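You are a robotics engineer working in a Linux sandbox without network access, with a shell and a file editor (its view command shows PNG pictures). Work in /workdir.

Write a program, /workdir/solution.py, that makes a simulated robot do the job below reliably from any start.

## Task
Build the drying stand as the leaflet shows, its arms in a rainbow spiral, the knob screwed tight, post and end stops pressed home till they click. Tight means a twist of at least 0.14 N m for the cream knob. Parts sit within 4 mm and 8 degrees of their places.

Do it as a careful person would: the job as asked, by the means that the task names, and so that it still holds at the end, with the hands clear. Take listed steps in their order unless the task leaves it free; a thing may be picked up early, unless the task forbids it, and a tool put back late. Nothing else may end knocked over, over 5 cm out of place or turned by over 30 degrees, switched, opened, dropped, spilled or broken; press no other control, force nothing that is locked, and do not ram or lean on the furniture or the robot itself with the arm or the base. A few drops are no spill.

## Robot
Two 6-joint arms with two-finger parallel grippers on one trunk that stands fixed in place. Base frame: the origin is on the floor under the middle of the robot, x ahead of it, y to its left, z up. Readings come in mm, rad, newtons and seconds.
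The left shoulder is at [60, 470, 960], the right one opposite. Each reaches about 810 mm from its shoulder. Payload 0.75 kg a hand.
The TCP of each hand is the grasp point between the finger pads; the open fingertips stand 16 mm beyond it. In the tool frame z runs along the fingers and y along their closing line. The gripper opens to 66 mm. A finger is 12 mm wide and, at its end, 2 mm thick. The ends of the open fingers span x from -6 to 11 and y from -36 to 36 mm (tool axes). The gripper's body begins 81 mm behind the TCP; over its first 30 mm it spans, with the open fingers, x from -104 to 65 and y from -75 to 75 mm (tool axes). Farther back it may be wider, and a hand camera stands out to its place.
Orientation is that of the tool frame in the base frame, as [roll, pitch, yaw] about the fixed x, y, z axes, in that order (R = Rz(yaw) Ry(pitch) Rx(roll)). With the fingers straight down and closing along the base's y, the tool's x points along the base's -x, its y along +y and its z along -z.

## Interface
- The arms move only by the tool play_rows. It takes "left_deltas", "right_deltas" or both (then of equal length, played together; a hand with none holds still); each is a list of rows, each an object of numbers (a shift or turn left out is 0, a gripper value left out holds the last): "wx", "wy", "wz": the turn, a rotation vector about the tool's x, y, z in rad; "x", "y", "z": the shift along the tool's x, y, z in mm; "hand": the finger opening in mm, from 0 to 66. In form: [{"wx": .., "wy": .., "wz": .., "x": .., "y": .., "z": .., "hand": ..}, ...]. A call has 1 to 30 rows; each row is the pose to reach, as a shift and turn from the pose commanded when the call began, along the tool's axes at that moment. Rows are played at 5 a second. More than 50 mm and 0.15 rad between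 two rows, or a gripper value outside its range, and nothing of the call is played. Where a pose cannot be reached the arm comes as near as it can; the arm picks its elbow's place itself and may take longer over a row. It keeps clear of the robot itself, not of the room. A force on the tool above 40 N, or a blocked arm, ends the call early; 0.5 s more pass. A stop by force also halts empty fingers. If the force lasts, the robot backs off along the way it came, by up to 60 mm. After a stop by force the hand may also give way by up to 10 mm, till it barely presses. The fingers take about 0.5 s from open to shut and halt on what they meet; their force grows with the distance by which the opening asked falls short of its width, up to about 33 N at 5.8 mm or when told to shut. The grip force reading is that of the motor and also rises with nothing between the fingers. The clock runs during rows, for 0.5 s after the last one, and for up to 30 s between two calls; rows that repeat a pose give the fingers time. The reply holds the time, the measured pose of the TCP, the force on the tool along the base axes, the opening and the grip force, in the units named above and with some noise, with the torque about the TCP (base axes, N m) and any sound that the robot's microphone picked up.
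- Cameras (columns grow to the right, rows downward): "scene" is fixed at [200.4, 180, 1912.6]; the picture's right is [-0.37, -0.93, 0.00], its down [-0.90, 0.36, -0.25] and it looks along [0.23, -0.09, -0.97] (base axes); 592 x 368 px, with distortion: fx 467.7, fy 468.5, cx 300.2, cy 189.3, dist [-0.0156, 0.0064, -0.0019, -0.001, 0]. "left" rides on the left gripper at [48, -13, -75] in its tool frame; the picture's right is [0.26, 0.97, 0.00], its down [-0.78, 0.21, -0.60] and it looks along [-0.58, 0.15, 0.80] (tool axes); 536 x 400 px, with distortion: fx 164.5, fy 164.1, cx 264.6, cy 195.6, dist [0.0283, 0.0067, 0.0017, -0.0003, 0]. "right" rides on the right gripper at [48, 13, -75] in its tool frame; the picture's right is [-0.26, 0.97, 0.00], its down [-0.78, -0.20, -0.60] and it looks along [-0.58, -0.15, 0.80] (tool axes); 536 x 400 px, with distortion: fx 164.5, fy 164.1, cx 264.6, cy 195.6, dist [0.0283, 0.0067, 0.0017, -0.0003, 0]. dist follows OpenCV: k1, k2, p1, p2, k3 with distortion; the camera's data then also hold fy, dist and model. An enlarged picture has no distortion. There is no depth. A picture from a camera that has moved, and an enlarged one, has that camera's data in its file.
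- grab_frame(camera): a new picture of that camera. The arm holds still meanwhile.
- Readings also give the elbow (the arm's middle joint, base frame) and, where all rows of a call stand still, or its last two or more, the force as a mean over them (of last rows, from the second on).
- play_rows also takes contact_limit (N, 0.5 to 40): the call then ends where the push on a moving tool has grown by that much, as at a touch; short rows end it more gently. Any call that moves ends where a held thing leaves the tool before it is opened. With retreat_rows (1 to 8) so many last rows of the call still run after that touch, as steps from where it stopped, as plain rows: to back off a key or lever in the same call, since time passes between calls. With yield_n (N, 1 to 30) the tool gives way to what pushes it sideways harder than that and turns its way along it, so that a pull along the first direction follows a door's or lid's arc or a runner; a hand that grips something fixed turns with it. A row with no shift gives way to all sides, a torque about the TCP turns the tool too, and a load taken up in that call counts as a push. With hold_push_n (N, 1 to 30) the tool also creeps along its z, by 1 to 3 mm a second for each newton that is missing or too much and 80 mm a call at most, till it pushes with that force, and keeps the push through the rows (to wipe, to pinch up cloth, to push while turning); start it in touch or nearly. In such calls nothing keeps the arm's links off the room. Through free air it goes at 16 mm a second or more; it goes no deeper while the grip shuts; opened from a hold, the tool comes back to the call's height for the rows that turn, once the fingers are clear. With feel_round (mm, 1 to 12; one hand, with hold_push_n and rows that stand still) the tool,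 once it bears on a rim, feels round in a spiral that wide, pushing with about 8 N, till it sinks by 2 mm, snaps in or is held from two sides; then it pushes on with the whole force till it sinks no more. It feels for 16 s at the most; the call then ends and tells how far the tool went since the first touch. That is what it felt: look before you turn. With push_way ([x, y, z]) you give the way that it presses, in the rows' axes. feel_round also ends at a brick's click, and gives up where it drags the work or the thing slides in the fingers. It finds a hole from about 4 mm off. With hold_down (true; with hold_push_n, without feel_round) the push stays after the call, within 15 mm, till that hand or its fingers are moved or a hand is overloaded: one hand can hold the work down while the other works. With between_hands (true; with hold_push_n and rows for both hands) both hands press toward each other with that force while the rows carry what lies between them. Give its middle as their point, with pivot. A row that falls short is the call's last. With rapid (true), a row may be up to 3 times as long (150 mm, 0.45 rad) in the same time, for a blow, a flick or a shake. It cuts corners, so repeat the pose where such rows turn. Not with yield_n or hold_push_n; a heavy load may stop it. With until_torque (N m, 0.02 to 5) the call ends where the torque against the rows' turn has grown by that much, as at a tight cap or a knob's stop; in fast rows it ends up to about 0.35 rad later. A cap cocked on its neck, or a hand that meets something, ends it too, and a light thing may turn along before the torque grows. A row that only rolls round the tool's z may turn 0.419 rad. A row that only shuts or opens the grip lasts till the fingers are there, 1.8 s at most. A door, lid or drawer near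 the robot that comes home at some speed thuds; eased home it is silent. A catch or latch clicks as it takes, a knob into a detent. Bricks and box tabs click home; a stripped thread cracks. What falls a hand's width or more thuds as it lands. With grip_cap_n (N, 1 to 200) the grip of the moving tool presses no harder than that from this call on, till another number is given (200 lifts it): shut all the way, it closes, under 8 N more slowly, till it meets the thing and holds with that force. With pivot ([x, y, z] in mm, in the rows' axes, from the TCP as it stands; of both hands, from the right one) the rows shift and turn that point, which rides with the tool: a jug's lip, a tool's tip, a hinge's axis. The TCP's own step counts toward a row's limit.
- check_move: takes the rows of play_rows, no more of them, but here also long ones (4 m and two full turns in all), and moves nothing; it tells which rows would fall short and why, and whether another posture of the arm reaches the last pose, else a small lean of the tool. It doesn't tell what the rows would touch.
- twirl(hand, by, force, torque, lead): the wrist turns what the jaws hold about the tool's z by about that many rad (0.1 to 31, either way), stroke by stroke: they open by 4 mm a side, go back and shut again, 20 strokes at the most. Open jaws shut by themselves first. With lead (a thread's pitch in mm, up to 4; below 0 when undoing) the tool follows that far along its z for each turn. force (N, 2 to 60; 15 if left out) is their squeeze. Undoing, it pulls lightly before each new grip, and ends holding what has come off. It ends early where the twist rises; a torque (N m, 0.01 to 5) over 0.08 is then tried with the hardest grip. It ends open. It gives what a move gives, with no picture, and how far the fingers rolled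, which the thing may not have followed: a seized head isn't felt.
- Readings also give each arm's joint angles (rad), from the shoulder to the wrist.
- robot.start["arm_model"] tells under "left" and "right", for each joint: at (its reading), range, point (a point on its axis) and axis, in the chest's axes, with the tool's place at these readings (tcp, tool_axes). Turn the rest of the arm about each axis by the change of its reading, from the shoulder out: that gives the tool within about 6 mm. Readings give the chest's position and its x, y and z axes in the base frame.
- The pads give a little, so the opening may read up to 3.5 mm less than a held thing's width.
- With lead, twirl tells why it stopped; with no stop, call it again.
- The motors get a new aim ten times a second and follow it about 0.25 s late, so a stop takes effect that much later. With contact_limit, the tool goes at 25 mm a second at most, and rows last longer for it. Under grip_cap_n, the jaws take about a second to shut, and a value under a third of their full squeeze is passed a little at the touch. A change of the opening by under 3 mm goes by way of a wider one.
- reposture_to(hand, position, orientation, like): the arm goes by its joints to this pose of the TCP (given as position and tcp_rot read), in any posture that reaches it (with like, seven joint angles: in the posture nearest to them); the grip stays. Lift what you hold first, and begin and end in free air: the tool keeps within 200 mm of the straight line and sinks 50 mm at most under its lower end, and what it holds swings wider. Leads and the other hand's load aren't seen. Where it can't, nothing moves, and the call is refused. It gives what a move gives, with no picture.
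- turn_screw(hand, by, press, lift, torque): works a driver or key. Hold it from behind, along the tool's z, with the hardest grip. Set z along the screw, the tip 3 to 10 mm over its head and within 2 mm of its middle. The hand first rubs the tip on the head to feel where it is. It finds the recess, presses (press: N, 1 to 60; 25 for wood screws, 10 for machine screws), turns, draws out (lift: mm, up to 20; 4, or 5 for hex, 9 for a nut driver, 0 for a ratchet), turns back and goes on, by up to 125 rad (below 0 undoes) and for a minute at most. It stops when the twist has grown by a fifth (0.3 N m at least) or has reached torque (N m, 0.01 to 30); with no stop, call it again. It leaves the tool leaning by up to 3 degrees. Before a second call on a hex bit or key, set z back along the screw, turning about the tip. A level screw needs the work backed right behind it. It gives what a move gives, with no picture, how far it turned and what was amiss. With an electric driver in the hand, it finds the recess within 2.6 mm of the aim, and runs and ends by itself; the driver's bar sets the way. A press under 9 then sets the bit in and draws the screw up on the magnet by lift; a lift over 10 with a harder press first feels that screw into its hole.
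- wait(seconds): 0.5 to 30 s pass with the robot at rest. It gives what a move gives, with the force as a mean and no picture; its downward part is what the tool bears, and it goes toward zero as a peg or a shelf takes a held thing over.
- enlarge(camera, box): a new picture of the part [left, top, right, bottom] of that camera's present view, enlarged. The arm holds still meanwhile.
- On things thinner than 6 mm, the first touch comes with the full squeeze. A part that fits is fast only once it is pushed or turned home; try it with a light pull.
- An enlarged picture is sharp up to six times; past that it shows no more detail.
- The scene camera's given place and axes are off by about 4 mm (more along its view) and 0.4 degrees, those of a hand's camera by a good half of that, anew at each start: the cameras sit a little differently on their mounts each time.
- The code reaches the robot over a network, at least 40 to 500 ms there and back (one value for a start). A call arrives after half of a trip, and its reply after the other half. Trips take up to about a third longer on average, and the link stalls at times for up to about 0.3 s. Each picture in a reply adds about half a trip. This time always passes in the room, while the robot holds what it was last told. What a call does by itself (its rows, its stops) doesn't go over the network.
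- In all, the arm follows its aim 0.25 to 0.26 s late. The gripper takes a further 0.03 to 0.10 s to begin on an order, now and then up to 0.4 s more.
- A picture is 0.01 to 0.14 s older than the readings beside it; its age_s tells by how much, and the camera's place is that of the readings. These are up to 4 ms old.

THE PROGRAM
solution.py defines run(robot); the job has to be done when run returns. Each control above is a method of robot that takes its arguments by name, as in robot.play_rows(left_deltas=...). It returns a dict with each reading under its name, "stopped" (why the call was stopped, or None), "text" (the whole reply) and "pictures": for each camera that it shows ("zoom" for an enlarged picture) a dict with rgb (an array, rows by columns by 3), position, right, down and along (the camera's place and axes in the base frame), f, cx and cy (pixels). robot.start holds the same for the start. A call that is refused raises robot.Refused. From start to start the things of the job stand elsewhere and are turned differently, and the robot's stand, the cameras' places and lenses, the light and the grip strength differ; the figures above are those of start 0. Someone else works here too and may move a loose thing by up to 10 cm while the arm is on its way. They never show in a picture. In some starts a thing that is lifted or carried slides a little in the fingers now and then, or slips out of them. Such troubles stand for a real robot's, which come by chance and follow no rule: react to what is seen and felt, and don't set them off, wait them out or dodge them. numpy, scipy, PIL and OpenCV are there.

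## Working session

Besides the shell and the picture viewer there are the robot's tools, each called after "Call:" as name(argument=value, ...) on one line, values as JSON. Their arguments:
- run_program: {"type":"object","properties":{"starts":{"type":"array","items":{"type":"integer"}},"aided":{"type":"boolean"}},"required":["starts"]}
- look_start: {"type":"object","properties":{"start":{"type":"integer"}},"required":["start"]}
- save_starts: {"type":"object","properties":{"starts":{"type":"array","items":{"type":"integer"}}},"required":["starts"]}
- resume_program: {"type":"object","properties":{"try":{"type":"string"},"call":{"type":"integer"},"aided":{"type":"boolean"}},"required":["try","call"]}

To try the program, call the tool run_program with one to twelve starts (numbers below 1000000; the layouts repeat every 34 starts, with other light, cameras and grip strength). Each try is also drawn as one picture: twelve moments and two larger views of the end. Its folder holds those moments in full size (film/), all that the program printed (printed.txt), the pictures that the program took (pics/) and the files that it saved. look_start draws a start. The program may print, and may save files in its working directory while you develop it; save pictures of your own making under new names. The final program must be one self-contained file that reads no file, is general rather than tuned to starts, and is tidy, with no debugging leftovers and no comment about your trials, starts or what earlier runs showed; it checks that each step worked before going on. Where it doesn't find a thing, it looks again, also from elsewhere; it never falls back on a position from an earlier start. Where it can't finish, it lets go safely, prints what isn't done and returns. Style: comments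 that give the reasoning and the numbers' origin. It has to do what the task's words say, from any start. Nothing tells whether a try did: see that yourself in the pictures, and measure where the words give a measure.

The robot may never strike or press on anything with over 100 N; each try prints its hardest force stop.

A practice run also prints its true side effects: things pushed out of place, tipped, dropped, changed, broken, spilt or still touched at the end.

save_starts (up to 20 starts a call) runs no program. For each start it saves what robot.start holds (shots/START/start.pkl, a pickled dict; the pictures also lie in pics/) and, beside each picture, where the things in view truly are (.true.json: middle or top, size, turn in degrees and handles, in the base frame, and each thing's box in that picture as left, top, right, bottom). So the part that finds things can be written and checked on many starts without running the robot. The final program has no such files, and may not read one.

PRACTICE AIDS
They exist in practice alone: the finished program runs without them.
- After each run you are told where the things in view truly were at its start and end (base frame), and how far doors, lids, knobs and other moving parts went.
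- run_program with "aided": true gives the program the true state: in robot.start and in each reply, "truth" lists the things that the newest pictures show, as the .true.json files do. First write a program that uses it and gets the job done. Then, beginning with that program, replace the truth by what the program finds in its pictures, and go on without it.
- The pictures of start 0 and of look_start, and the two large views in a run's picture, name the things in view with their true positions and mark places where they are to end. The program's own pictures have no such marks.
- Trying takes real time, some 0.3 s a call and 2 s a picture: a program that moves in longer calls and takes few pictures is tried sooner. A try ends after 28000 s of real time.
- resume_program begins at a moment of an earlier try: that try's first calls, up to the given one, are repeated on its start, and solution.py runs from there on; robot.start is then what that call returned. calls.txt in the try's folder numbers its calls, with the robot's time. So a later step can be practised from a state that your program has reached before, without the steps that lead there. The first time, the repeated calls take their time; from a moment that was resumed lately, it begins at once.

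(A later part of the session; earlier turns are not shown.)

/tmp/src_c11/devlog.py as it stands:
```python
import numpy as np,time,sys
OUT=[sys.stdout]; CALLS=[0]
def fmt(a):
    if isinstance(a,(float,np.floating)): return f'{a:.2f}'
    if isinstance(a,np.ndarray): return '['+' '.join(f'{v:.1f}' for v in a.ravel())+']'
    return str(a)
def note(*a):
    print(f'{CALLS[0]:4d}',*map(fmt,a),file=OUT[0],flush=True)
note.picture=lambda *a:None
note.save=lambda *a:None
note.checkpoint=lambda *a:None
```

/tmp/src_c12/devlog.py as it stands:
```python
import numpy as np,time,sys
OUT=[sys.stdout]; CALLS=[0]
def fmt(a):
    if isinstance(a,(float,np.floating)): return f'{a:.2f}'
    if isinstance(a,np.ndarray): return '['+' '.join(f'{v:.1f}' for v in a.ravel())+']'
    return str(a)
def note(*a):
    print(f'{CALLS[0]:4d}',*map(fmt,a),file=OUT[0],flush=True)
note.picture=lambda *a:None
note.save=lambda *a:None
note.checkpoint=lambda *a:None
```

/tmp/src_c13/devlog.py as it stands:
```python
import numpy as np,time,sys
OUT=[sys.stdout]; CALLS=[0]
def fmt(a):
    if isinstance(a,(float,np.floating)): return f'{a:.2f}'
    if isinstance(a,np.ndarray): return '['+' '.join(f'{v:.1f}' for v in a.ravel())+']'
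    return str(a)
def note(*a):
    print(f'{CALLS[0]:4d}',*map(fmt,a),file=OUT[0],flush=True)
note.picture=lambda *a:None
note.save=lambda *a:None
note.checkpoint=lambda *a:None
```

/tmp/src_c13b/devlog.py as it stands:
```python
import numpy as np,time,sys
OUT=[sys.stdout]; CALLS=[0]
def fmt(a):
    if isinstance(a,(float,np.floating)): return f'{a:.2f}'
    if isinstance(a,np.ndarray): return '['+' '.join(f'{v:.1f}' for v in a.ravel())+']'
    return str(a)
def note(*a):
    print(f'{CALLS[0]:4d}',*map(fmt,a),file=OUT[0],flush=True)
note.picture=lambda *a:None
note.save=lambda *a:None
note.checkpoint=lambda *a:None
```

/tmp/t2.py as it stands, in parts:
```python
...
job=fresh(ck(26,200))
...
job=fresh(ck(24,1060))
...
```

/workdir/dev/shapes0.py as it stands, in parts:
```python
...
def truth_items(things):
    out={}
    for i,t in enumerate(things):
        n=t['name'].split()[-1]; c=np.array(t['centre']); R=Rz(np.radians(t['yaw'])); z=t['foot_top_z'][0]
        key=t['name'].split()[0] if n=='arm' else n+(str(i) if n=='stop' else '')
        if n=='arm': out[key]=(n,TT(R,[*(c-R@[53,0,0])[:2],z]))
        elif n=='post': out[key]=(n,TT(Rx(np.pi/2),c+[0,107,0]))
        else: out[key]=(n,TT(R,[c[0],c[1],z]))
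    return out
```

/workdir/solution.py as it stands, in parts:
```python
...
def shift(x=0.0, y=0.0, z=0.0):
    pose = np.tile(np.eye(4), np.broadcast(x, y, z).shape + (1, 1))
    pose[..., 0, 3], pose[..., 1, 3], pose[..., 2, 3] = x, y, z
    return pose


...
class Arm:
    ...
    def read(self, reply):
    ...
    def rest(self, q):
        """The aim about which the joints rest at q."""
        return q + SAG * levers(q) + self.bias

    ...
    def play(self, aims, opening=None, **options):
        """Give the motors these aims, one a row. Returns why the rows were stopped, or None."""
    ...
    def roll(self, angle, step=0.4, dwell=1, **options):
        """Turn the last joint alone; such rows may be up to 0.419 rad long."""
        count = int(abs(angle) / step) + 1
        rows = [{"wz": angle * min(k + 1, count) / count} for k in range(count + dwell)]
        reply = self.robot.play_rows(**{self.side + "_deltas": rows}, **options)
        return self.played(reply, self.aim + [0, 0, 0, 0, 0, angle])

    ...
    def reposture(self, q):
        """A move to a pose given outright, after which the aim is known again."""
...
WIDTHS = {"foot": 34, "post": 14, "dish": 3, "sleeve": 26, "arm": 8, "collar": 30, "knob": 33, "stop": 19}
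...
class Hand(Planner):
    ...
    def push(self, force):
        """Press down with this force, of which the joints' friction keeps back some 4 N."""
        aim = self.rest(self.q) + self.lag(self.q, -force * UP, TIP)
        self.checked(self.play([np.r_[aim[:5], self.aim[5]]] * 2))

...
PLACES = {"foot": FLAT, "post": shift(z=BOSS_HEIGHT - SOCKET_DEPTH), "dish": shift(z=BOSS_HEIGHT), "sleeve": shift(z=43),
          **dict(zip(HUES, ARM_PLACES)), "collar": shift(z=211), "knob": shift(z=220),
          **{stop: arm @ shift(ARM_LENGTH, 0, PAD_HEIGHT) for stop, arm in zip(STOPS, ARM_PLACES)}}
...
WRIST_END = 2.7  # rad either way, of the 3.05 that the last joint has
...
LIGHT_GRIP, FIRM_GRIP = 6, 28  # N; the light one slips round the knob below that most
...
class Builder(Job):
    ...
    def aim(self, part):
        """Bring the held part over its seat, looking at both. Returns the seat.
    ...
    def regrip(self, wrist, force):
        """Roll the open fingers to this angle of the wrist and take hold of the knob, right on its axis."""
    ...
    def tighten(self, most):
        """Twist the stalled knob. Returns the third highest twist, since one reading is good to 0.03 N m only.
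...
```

```bash
cd /workdir; cat runs/071_start37/solution.py; ls dev/ck | grep 071_start37; grep -n "guessed" src/*.py; sed -n 120,158p src/b_arm.py; sed -n '/ 765   stroke/,/ 800 /p' runs/071_start37/log.txt | cut -c1-160
```

```text
import sys
sys.path[:0]=['/workdir/src','/workdir/dev']
from harness import run
071_start37_1038.npy
071_start37_1038.pkl
071_start37_208.npy
071_start37_208.pkl
071_start37_263.npy
071_start37_263.pkl
071_start37_328.npy
071_start37_328.pkl
071_start37_360.npy
071_start37_360.pkl
071_start37_420.npy
071_start37_420.pkl
071_start37_459.npy
071_start37_459.pkl
071_start37_514.npy
071_start37_514.pkl
071_start37_550.npy
071_start37_550.pkl
071_start37_612.npy
071_start37_612.pkl
071_start37_644.npy
071_start37_644.pkl
071_start37_66.npy
071_start37_66.pkl
071_start37_692.npy
071_start37_692.pkl
071_start37_812.npy
071_start37_812.pkl
071_start37_865.npy
071_start37_865.pkl
071_start37_909.npy
071_start37_909.pkl
071_start37_951.npy
071_start37_951.pkl
071_start37_991.npy
071_start37_991.pkl
src/b_arm.py:80:        self.bias, self.sounds, self.shut, self.guessed = np.zeros(6), [], False, False
src/b_arm.py:171:        self.guessed |= cut
src/b_arm.py:181:        self.bias, self.guessed = np.zeros(6), False
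src/f_world.py:137:        """Fit a guess to the pictures, flat as guessed and then free to lean. Returns share and pose."""
src/h_hand.py:44:        """Rows count from the last aim, so a guessed one spoils all later moves. In free air it is set outright."""
src/h_hand.py:45:        if self.guessed and self.room(self.q, self.opening, self.world.others(), self.outline())[0] > 20:
        return np.where(((q >= LOWEST) & (q <= HIGHEST)).all(-1, keepdims=True), q, np.nan)

    def rest(self, q):
        """The aim about which the joints rest at q."""
        return q + SAG * levers(q) + self.bias

    def lag(self, q, force, point):
        """How far the aim must lead for this point of the tool to press with this force."""
        return np.asarray(force, float) @ jacobian(q, point)[..., :3, :] / STIFFNESS

    def felt_lag(self):
        """How far the aim leads now, by the motors' torque."""
        return -np.r_[self.force, 1000 * self.moment] @ jacobian(self.q, np.zeros(3)) / STIFFNESS

    def rows(self, aims, opening=None):
        steps = inv(links(self.aim)[6]) @ links(np.atleast_2d(aims))[6]
        rows = [dict(zip(("x", "y", "z", "wx", "wy", "wz"), step)) for step in untwist(steps).tolist()]
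        if opening is not None:
            rows[0]["hand"], self.shut = float(opening), opening == 0
        return rows

    def play(self, aims, opening=None, **options):
        """Give the motors these aims, one a row. Returns why the rows were stopped, or None."""
        aims = np.concatenate([between(a, b) for a, b in itertools.pairwise([self.aim, *np.atleast_2d(aims)])])
        for first in range(0, len(aims), 30):
            part = aims[first:first + 30]
            reply = self.robot.play_rows(**{self.side + "_deltas": self.rows(part, opening)}, **options)
            if self.played(reply, part[-1]):
                return reply["stopped"] or "the arm fell short"
        return None

    def follow(self, path, opening=None, **options):
        """Bring the readings along this path: each joint's aim leads it by its friction."""
        lead, aims = np.zeros(6), []
        for a, b in itertools.pairwise([self.q, *path]):
            lead = np.clip(lead + (b - a) / 0.002, -1, 1)
            aims.append(self.rest(b) + lead * FRICTION)
        return self.play(aims + aims[-1:], opening, **options)

 765   stroke False 2.69 0.12 [1.8 -0.5 3.5] 30.90 []
 768   knob 0.81 [-3.1 1.1 0.6]
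 768    settle [2.3 3.0 1.2] [-0.7 0.5 -1.9]
 769    settle [1.1 3.0 0.2] [-2.3 1.6 -1.7]
 770    settle [-0.2 0.7 -0.1] [-0.4 0.0 -0.4]
 771    settle [-0.4 -0.1 -0.4] [3.1 -1.4 1.5]
 774 REPLY stopped in row 19 (right hand): the torque grew by the amount asked
 774   stroke True 1.53 -0.16 [-0.5 1.0 0.3] 31.20 []
 777   knob 0.79 [-3.1 1.0 -0.2]
 777    settle [-0.0 -0.8 1.1] [0.1 0.6 -0.5]
 778    settle [-1.0 0.0 1.0] [4.1 -1.4 -0.4]
 779    settle [0.1 -0.3 1.6] [6.8 -2.1 0.4]
 780    settle [0.8 -0.7 1.0] [4.2 -0.3 -0.7]
 781    settle [1.1 -1.0 0.1] [-2.3 1.0 -1.4]
 782    settle [0.1 0.5 1.9] [-5.1 2.3 -1.8]
 783    settle [-0.2 0.3 1.6] [1.0 -0.2 -1.6]
 788    tighten -2.71 [0.0 14.0] [2.5 -2.4 17.6]
 789    tighten -2.71 [14.0 19.0] [3.4 -1.8 18.6]
 790    tighten -2.70 [19.0 19.0] [3.9 -1.9 18.4]
 791    tighten -2.69 [19.0 12.0] [2.9 -1.6 17.7]
 792    tighten -2.69 [12.0 15.0] [3.9 -2.7 18.1]
 795    move right 6 [0.4 -2.9 -3.7 -2.1 -1.3 6.6] bias [-3.1 -3.2 -1.7 -0.0 3.6 -5.5] [0.3 0.7 -2.9]
 795 STEP red arm's stop
 796    renewed [-0.3 -0.2 -0.5 2.3 -1.6 -0.5] [1.7 -0.1 0.9]
 797    move right 11 [1.5 -0.8 -2.7 3.4 0.4 3.3] bias [0.0 0.0 0.0 0.0 0.0 0.0] [-5.5 1.3 -2.3]
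 800    move right 24 [-0.7 -0.1 1.1 -0.8 3.7 1.7] bias [0.6 -0.3 -1.1 0.0 0.2 1.3] [6.2 -1.4 2.0]
```

```bash
cd /workdir; cp runs/071_start37/solution.py solution.py; cat > dev/script.py <<'EOF'
from harness import *
FROM='071'
def T(job,label):
    r=job.robot; seen={}
    for cam in ('right','scene'):
        r.grab_frame(camera=cam)
        for t in r.truth or []: seen[t['name']]=t
    note('TRUTH',label)
    for n,t in seen.items():
        if any(w in n for w in ('knob','collar','post','stand arm','foot','sleeve')) and 'stop' not in n:
            note('      ',n,t['centre'],t['foot_top_z'],'tilt',t['tilt'],'yaw',t['yaw'])
def opened(job):
    hand=job.right
    hand.play([np.r_[hand.rest(hand.q)[:5], hand.aim[5]]] * 3, WIDTHS["knob"] + 19, grip_cap_n=200)
def setup(job):
    hand,knob=job.right,job.parts['knob']
    hand.read(job.robot.start); hand.load=None; hand.shut=False; hand.sounds.clear()
    hand.reposture(hand.q)
    knob.state='fitted'; knob.pose=shift(-3.1,1.0,-0.2)@job.site@PLACES['knob']
    job.running=[.09,.07,.12,.10,.09,.12]; job.post_out=False
def script(job):
    LIMIT[0]=420
    hand=job.right
    setup(job)
    T(job,'stalled')
    job.regrip(-WRIST_END,LIGHT_GRIP)
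    note('twist',job.tighten(0.26)); T(job,'tightened')
    hand.push(30); note('push',hand.force,hand.sounds); T(job,'pushed 30')
    hand.push(22)
    for k in range(12):
        hand.roll(0.008,dwell=0); note('  more',hand.q[5],hand.moment[2]-.1,hand.force,hand.sounds)
    T(job,'twisted more')
    opened(job); T(job,'opened')
    job.regrip(2.5,FIRM_GRIP); hand.roll(-2.0); note('undone',hand.moment[2],hand.sounds); T(job,'undone 2 rad')
    hand.push(25); note('push',hand.force,hand.sounds); T(job,'pushed 25')
    opened(job); job.regrip(-WRIST_END,LIGHT_GRIP); hand.push(12)
    note('stroke',hand.roll(WRIST_END-hand.q[5],0.25,until_torque=0.06),hand.q[5],hand.sounds); T(job,'run down again')
EOF
```

```text
(no output)
```

Call:
resume_program(try="071_start37", call=775, aided=true)

```text
start 37: the program ran to its end; ended at 1535 s after 62 calls; force stops 0; side effects: stand knob is still touched; picture: runs/074_start37/film.png
truly, at the start (base frame, mm): cream stand foot middle [522.0, 18.0, 756.0], turned 149.0 degrees; white drip dish middle [605.0, 404.0, 745.0], turned -2.0 degrees; white sleeve middle [645.0, 20.0, 766.0], turned -3.0 degrees; red stand arm middle [445.0, -280.0, 747.0], turned -90.0 degrees; orange stand arm middle [377.0, 281.0, 747.0], turned 73.0 degrees; yellow stand arm middle [510.0, -280.0, 747.0], turned -90.0 degrees; green stand arm middle [510.0, 260.0, 747.0], turned 90.0 degrees; blue stand arm middle [338.0, -288.0, 747.0], turned -85.0 degrees; purple stand arm middle [445.0, 260.0, 747.0], turned 90.0 degrees; steel collar middle [442.0, -380.0, 740.0], turned 85.0 degrees; steel post middle [380.0, -17.0, 755.0], turned 177.0 degrees; white end stop middle [607.0, -200.0, 746.0], turned -118.0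 degrees; white end stop middle [585.0, -260.0, 746.0], turned -90.0 degrees; white end stop middle [585.0, -310.0, 746.0], turned -90.0 degrees; white end stop middle [645.0, -210.0, 746.0], turned -90.0 degrees; white end stop middle [645.0, -260.0, 746.0], turned -90.0 degrees
truly, at the end (base frame, mm): cream stand foot middle [449.0, -606.0, 752.0], turned -158.0 degrees; white drip dish middle [449.0, -607.0, 781.0], turned 119.0 degrees; white sleeve middle [446.0, -606.0, 805.0], turned -150.0 degrees; red stand arm middle [490.0, -640.0, 847.0], turned -38.0 degrees; orange stand arm middle [496.0, -586.0, 865.0], turned 23.0 degrees; yellow stand arm middle [452.0, -552.0, 882.0], turned 83.0 degrees; green stand arm middle [400.0, -573.0, 898.0], turned 142.0 degrees; blue stand arm middle [393.0, -628.0, 914.0], turned -158.0 degrees; purple stand arm middle [436.0, -662.0, 934.0], turned -98.0 degrees; steel collar middle [443.0, -608.0, 948.0], turned 33.0 degrees; steel post middle [446.0, -607.0, 855.0], turned -98.0 degrees; white end stop middle [645.0, -210.0, 746.0], turned -90.0 degrees; white end stop middle [645.0, -260.0, 746.0], turned -90.0 degrees; cream knob middle [442.0, -607.0, 964.0], turned -154.0 degrees; yellow sock middle [555.0, 544.0, 755.0], its own corners (two of the hem, then the upper outer ends) [[577.0, 572.0, 737.0], [548.0, 496.0, 738.0], [561.0, 497.0, 746.0], [499.0, 519.0, 752.0]], the middle of its top edge [552.0, 570.0, 762.0], 31% lying open; yellow sock middle [561.0, 621.0, 753.0], its own corners (two of the hem, then the upper outer ends) [[631.0, 625.0, 740.0], [537.0, 651.0, 756.0], [543.0, 614.0, 736.0], [538.0, 574.0, 738.0]], the middle of its top edge [594.0, 612.0, 767.0], 32% lying open
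```

```bash
cd /workdir; cp /tmp/solution_c13b.py /tmp/keep.py; grep -v settle runs/074_start37/log.txt | cut -c1-150
```

```text
 692 RESUMED /workdir/dev/ck/071_start37_692.npy 838.20
 695 TRUTH stalled
 695        cream stand foot [450.0, -607.0, 750.0] [730.0, 770.0] tilt 0 yaw -158.00
 695        white sleeve [449.0, -606.0, 803.0] [773.0, 833.0] tilt 0 yaw -150.00
 695        red stand arm [493.0, -640.0, 844.0] [833.0, 855.0] tilt 0 yaw -38.00
 695        orange stand arm [500.0, -585.0, 862.0] [850.0, 873.0] tilt 0 yaw 23.00
 695        yellow stand arm [456.0, -552.0, 879.0] [868.0, 891.0] tilt 0 yaw 83.00
 695        green stand arm [406.0, -573.0, 897.0] [885.0, 909.0] tilt 2 yaw 143.00
 695        blue stand arm [399.0, -628.0, 914.0] [900.0, 928.0] tilt 3 yaw -158.00
 695        purple stand arm [442.0, -661.0, 932.0] [917.0, 946.0] tilt 3 yaw -98.00
 695        steel collar [450.0, -607.0, 946.0] [940.0, 951.0] tilt 3 yaw 36.00
 695        steel post [450.0, -607.0, 853.0] [746.0, 960.0] tilt 0 yaw -98.00
 695        cream knob [450.0, -607.0, 962.0] [951.0, 973.0] tilt 0 yaw -78.00
 697   knob 0.79 [-3.2 0.8 -0.2]
 698    move right 2 [-1.1 -2.4 0.7 -1.1 1.5 -0.7] bias [0.0 0.0 0.0 0.0 0.0 0.0] [3.8 0.0 0.1]
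 705    tighten -2.70 [0.0 -0.5] [0.6 -0.7 20.7]
 706    tighten -2.70 [-0.5 16.5] [2.3 -1.2 20.1]
 707    tighten -2.68 [16.5 25.5] [0.3 0.1 17.6]
 708    tighten -2.68 [25.5 25.5] [0.0 -0.3 17.9]
 709    tighten -2.68 [25.5 20.5] [1.1 -1.7 18.5]
 710 twist 0.20
 712 TRUTH tightened
 712        cream stand foot [450.0, -607.0, 750.0] [730.0, 770.0] tilt 0 yaw -158.00
 712        white sleeve [449.0, -606.0, 803.0] [773.0, 833.0] tilt 0 yaw -150.00
 712        red stand arm [493.0, -640.0, 844.0] [833.0, 855.0] tilt 0 yaw -38.00
 712        orange stand arm [500.0, -585.0, 862.0] [850.0, 873.0] tilt 0 yaw 23.00
 712        yellow stand arm [456.0, -552.0, 880.0] [868.0, 891.0] tilt 0 yaw 83.00
 712        green stand arm [406.0, -573.0, 897.0] [885.0, 909.0] tilt 2 yaw 143.00
 712        blue stand arm [399.0, -627.0, 914.0] [900.0, 928.0] tilt 3 yaw -158.00
 712        purple stand arm [442.0, -661.0, 932.0] [917.0, 946.0] tilt 3 yaw -98.00
 712        steel collar [451.0, -607.0, 946.0] [940.0, 951.0] tilt 3 yaw 36.00
 712        steel post [450.0, -607.0, 853.0] [746.0, 960.0] tilt 0 yaw -98.00
 712        cream knob [450.0, -607.0, 962.0] [951.0, 973.0] tilt 0 yaw -78.00
 713 push [1.5 -0.4 27.3] []
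 715 TRUTH pushed 30
 715        cream stand foot [450.0, -606.0, 750.0] [730.0, 770.0] tilt 0 yaw -158.00
 715        white sleeve [449.0, -606.0, 803.0] [773.0, 833.0] tilt 0 yaw -150.00
 715        red stand arm [493.0, -640.0, 844.0] [833.0, 855.0] tilt 0 yaw -38.00
 715        orange stand arm [500.0, -585.0, 862.0] [851.0, 873.0] tilt 0 yaw 23.00
 715        yellow stand arm [456.0, -552.0, 880.0] [869.0, 891.0] tilt 0 yaw 83.00
 715        green stand arm [405.0, -573.0, 897.0] [886.0, 909.0] tilt 1 yaw 143.00
 715        blue stand arm [399.0, -628.0, 914.0] [901.0, 927.0] tilt 2 yaw -158.00
 715        purple stand arm [442.0, -661.0, 932.0] [918.0, 946.0] tilt 3 yaw -98.00
 715        steel collar [450.0, -607.0, 946.0] [940.0, 951.0] tilt 4 yaw 36.00
 715        steel post [450.0, -606.0, 853.0] [746.0, 960.0] tilt 0 yaw -98.00
 715        cream knob [449.0, -606.0, 962.0] [951.0, 973.0] tilt 0 yaw -73.00
 717   more -2.67 0.00 [3.4 -1.2 18.3] []
 718   more -2.67 -0.01 [1.9 -1.2 16.5] []
 719   more -2.67 0.01 [-0.3 0.2 16.1] []
 720   more -2.66 0.01 [3.9 -1.0 18.2] []
 721   more -2.65 0.00 [-0.8 -0.9 15.2] []
 722   more -2.64 0.01 [0.0 -0.5 14.7] []
 723   more -2.63 0.05 [-2.2 -0.9 14.8] []
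 724   more -2.63 0.00 [2.1 0.0 17.7] []
 725   more -2.62 0.00 [1.8 -1.1 17.7] []
 726   more -2.61 0.00 [1.8 -0.9 17.9] []
 727   more -2.61 0.00 [2.0 -0.6 17.2] []
 728   more -2.59 0.01 [4.3 0.0 16.8] []
 730 TRUTH twisted more
 730        cream stand foot [450.0, -606.0, 750.0] [730.0, 770.0] tilt 0 yaw -158.00
 730        white sleeve [449.0, -606.0, 803.0] [773.0, 833.0] tilt 0 yaw -150.00
 730        red stand arm [493.0, -640.0, 844.0] [833.0, 855.0] tilt 0 yaw -38.00
 730        orange stand arm [500.0, -585.0, 862.0] [851.0, 873.0] tilt 0 yaw 22.00
 730        yellow stand arm [457.0, -552.0, 880.0] [869.0, 891.0] tilt 1 yaw 82.00
 730        green stand arm [406.0, -572.0, 897.0] [885.0, 909.0] tilt 1 yaw 142.00
 730        blue stand arm [398.0, -626.0, 914.0] [901.0, 927.0] tilt 2 yaw -160.00
 730        purple stand arm [439.0, -661.0, 932.0] [919.0, 946.0] tilt 3 yaw -101.00
 730        steel collar [450.0, -607.0, 946.0] [940.0, 951.0] tilt 3 yaw 31.00
 730        steel post [450.0, -607.0, 853.0] [746.0, 960.0] tilt 0 yaw -98.00
 730        cream knob [450.0, -607.0, 962.0] [951.0, 973.0] tilt 0 yaw -78.00
 733 TRUTH opened
 733        cream stand foot [450.0, -606.0, 750.0] [730.0, 770.0] tilt 0 yaw -158.00
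 733        white sleeve [449.0, -606.0, 803.0] [773.0, 833.0] tilt 0 yaw -150.00
 733        red stand arm [493.0, -640.0, 844.0] [833.0, 855.0] tilt 0 yaw -38.00
 733        orange stand arm [500.0, -585.0, 862.0] [851.0, 873.0] tilt 0 yaw 22.00
 733        yellow stand arm [457.0, -552.0, 879.0] [868.0, 890.0] tilt 0 yaw 82.00
 733        green stand arm [406.0, -572.0, 897.0] [885.0, 909.0] tilt 2 yaw 142.00
 733        blue stand arm [398.0, -626.0, 914.0] [901.0, 927.0] tilt 2 yaw -159.00
 733        purple stand arm [440.0, -661.0, 932.0] [917.0, 946.0] tilt 3 yaw -99.00
 733        steel collar [450.0, -607.0, 946.0] [940.0, 951.0] tilt 3 yaw 32.00
 733        steel post [450.0, -606.0, 853.0] [746.0, 960.0] tilt 0 yaw -98.00
 733        cream knob [450.0, -606.0, 962.0] [951.0, 973.0] tilt 0 yaw -78.00
 735   knob 0.79 [-3.5 -0.4 0.0]
 736    move right 4 [-2.5 -6.7 8.2 2.8 -9.9 -4.5] bias [0.0 0.0 0.0 0.0 0.0 0.0] [0.1 0.4 -2.2]
 738 undone -0.11 []
 740 TRUTH undone 2 rad
 740        cream stand foot [450.0, -606.0, 750.0] [730.0, 770.0] tilt 0 yaw -158.00
 740        white sleeve [449.0, -606.0, 803.0] [773.0, 833.0] tilt 0 yaw -150.00
 740        red stand arm [493.0, -640.0, 844.0] [833.0, 855.0] tilt 0 yaw -38.00
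 740        orange stand arm [500.0, -585.0, 862.0] [851.0, 873.0] tilt 0 yaw 22.00
 740        yellow stand arm [457.0, -552.0, 880.0] [868.0, 891.0] tilt 0 yaw 82.00
 740        green stand arm [406.0, -572.0, 897.0] [885.0, 910.0] tilt 2 yaw 142.00
 740        blue stand arm [398.0, -626.0, 914.0] [901.0, 927.0] tilt 2 yaw -159.00
 740        purple stand arm [441.0, -661.0, 931.0] [916.0, 947.0] tilt 3 yaw -99.00
 740        steel collar [450.0, -607.0, 946.0] [940.0, 952.0] tilt 3 yaw 32.00
 740        steel post [450.0, -607.0, 853.0] [746.0, 960.0] tilt 0 yaw -98.00
 740        cream knob [450.0, -607.0, 962.0] [951.0, 974.0] tilt 0 yaw 36.00
 741 push [1.6 0.0 19.9] []
 743 TRUTH pushed 25
 743        cream stand foot [450.0, -606.0, 750.0] [730.0, 770.0] tilt 0 yaw -158.00
 743        white sleeve [449.0, -606.0, 803.0] [773.0, 833.0] tilt 0 yaw -150.00
 743        red stand arm [493.0, -640.0, 844.0] [833.0, 855.0] tilt 0 yaw -38.00
 743        orange stand arm [500.0, -585.0, 862.0] [851.0, 873.0] tilt 0 yaw 22.00
 743        yellow stand arm [457.0, -552.0, 879.0] [868.0, 891.0] tilt 0 yaw 82.00
 743        green stand arm [406.0, -572.0, 897.0] [884.0, 910.0] tilt 2 yaw 142.00
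 743        blue stand arm [398.0, -626.0, 914.0] [901.0, 927.0] tilt 2 yaw -159.00
 743        purple stand arm [441.0, -661.0, 931.0] [916.0, 947.0] tilt 4 yaw -99.00
 743        steel collar [450.0, -607.0, 946.0] [940.0, 952.0] tilt 4 yaw 32.00
 743        steel post [450.0, -606.0, 853.0] [746.0, 960.0] tilt 0 yaw -98.00
 743        cream knob [449.0, -606.0, 962.0] [951.0, 973.0] tilt 0 yaw 37.00
 746   knob 0.79 [-3.1 0.8 0.2]
 747    move right 2 [4.0 -7.6 1.5 -1.9 -0.4 4.6] bias [0.0 0.0 0.0 0.0 0.0 0.0] [0.5 -0.7 -2.2]
 752 REPLY stopped in row 20 (right hand): the held thing left the tool
 752 stroke True 2.01 []
 754 TRUTH run down again
 754        cream stand foot [449.0, -606.0, 752.0] [729.0, 775.0] tilt 2 yaw -158.00
 754        white sleeve [446.0, -607.0, 805.0] [774.0, 835.0] tilt 2 yaw -150.00
 754        red stand arm [490.0, -640.0, 847.0] [834.0, 860.0] tilt 2 yaw -38.00
 754        orange stand arm [496.0, -586.0, 865.0] [852.0, 878.0] tilt 2 yaw 22.00
 754        yellow stand arm [452.0, -552.0, 882.0] [870.0, 894.0] tilt 2 yaw 83.00
 754        green stand arm [400.0, -573.0, 898.0] [884.0, 912.0] tilt 3 yaw 142.00
 754        blue stand arm [393.0, -628.0, 914.0] [898.0, 930.0] tilt 4 yaw -158.00
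 754        purple stand arm [436.0, -662.0, 934.0] [918.0, 949.0] tilt 4 yaw -98.00
 754        steel collar [443.0, -608.0, 948.0] [942.0, 953.0] tilt 4 yaw 33.00
 754        steel post [446.0, -607.0, 855.0] [748.0, 962.0] tilt 2 yaw -98.00
 754        cream knob [442.0, -607.0, 964.0] [952.0, 975.0] tilt 2 yaw -154.00
 754 END real 305 clock 1533.40
```

```bash
cd /workdir; cp /tmp/solution_c13b.py solution.py; cmp solution.py runs/073_start34/solution.py && echo "identical to the file run in batch 073"; python3 -c "import ast;ast.parse(open('solution.py').read());print('parses')"; grep -nE "^(import|from) |open\(|# dev|note\(|truth" solution.py
```

```text
identical to the file run in batch 073
parses
8:import contextlib
9:import functools
10:import itertools
11:import re
13:import cv2
14:import numpy as np
15:from scipy.spatial import ConvexHull
16:from scipy.spatial.distance import cdist
17:from scipy.spatial.transform import Rotation
```

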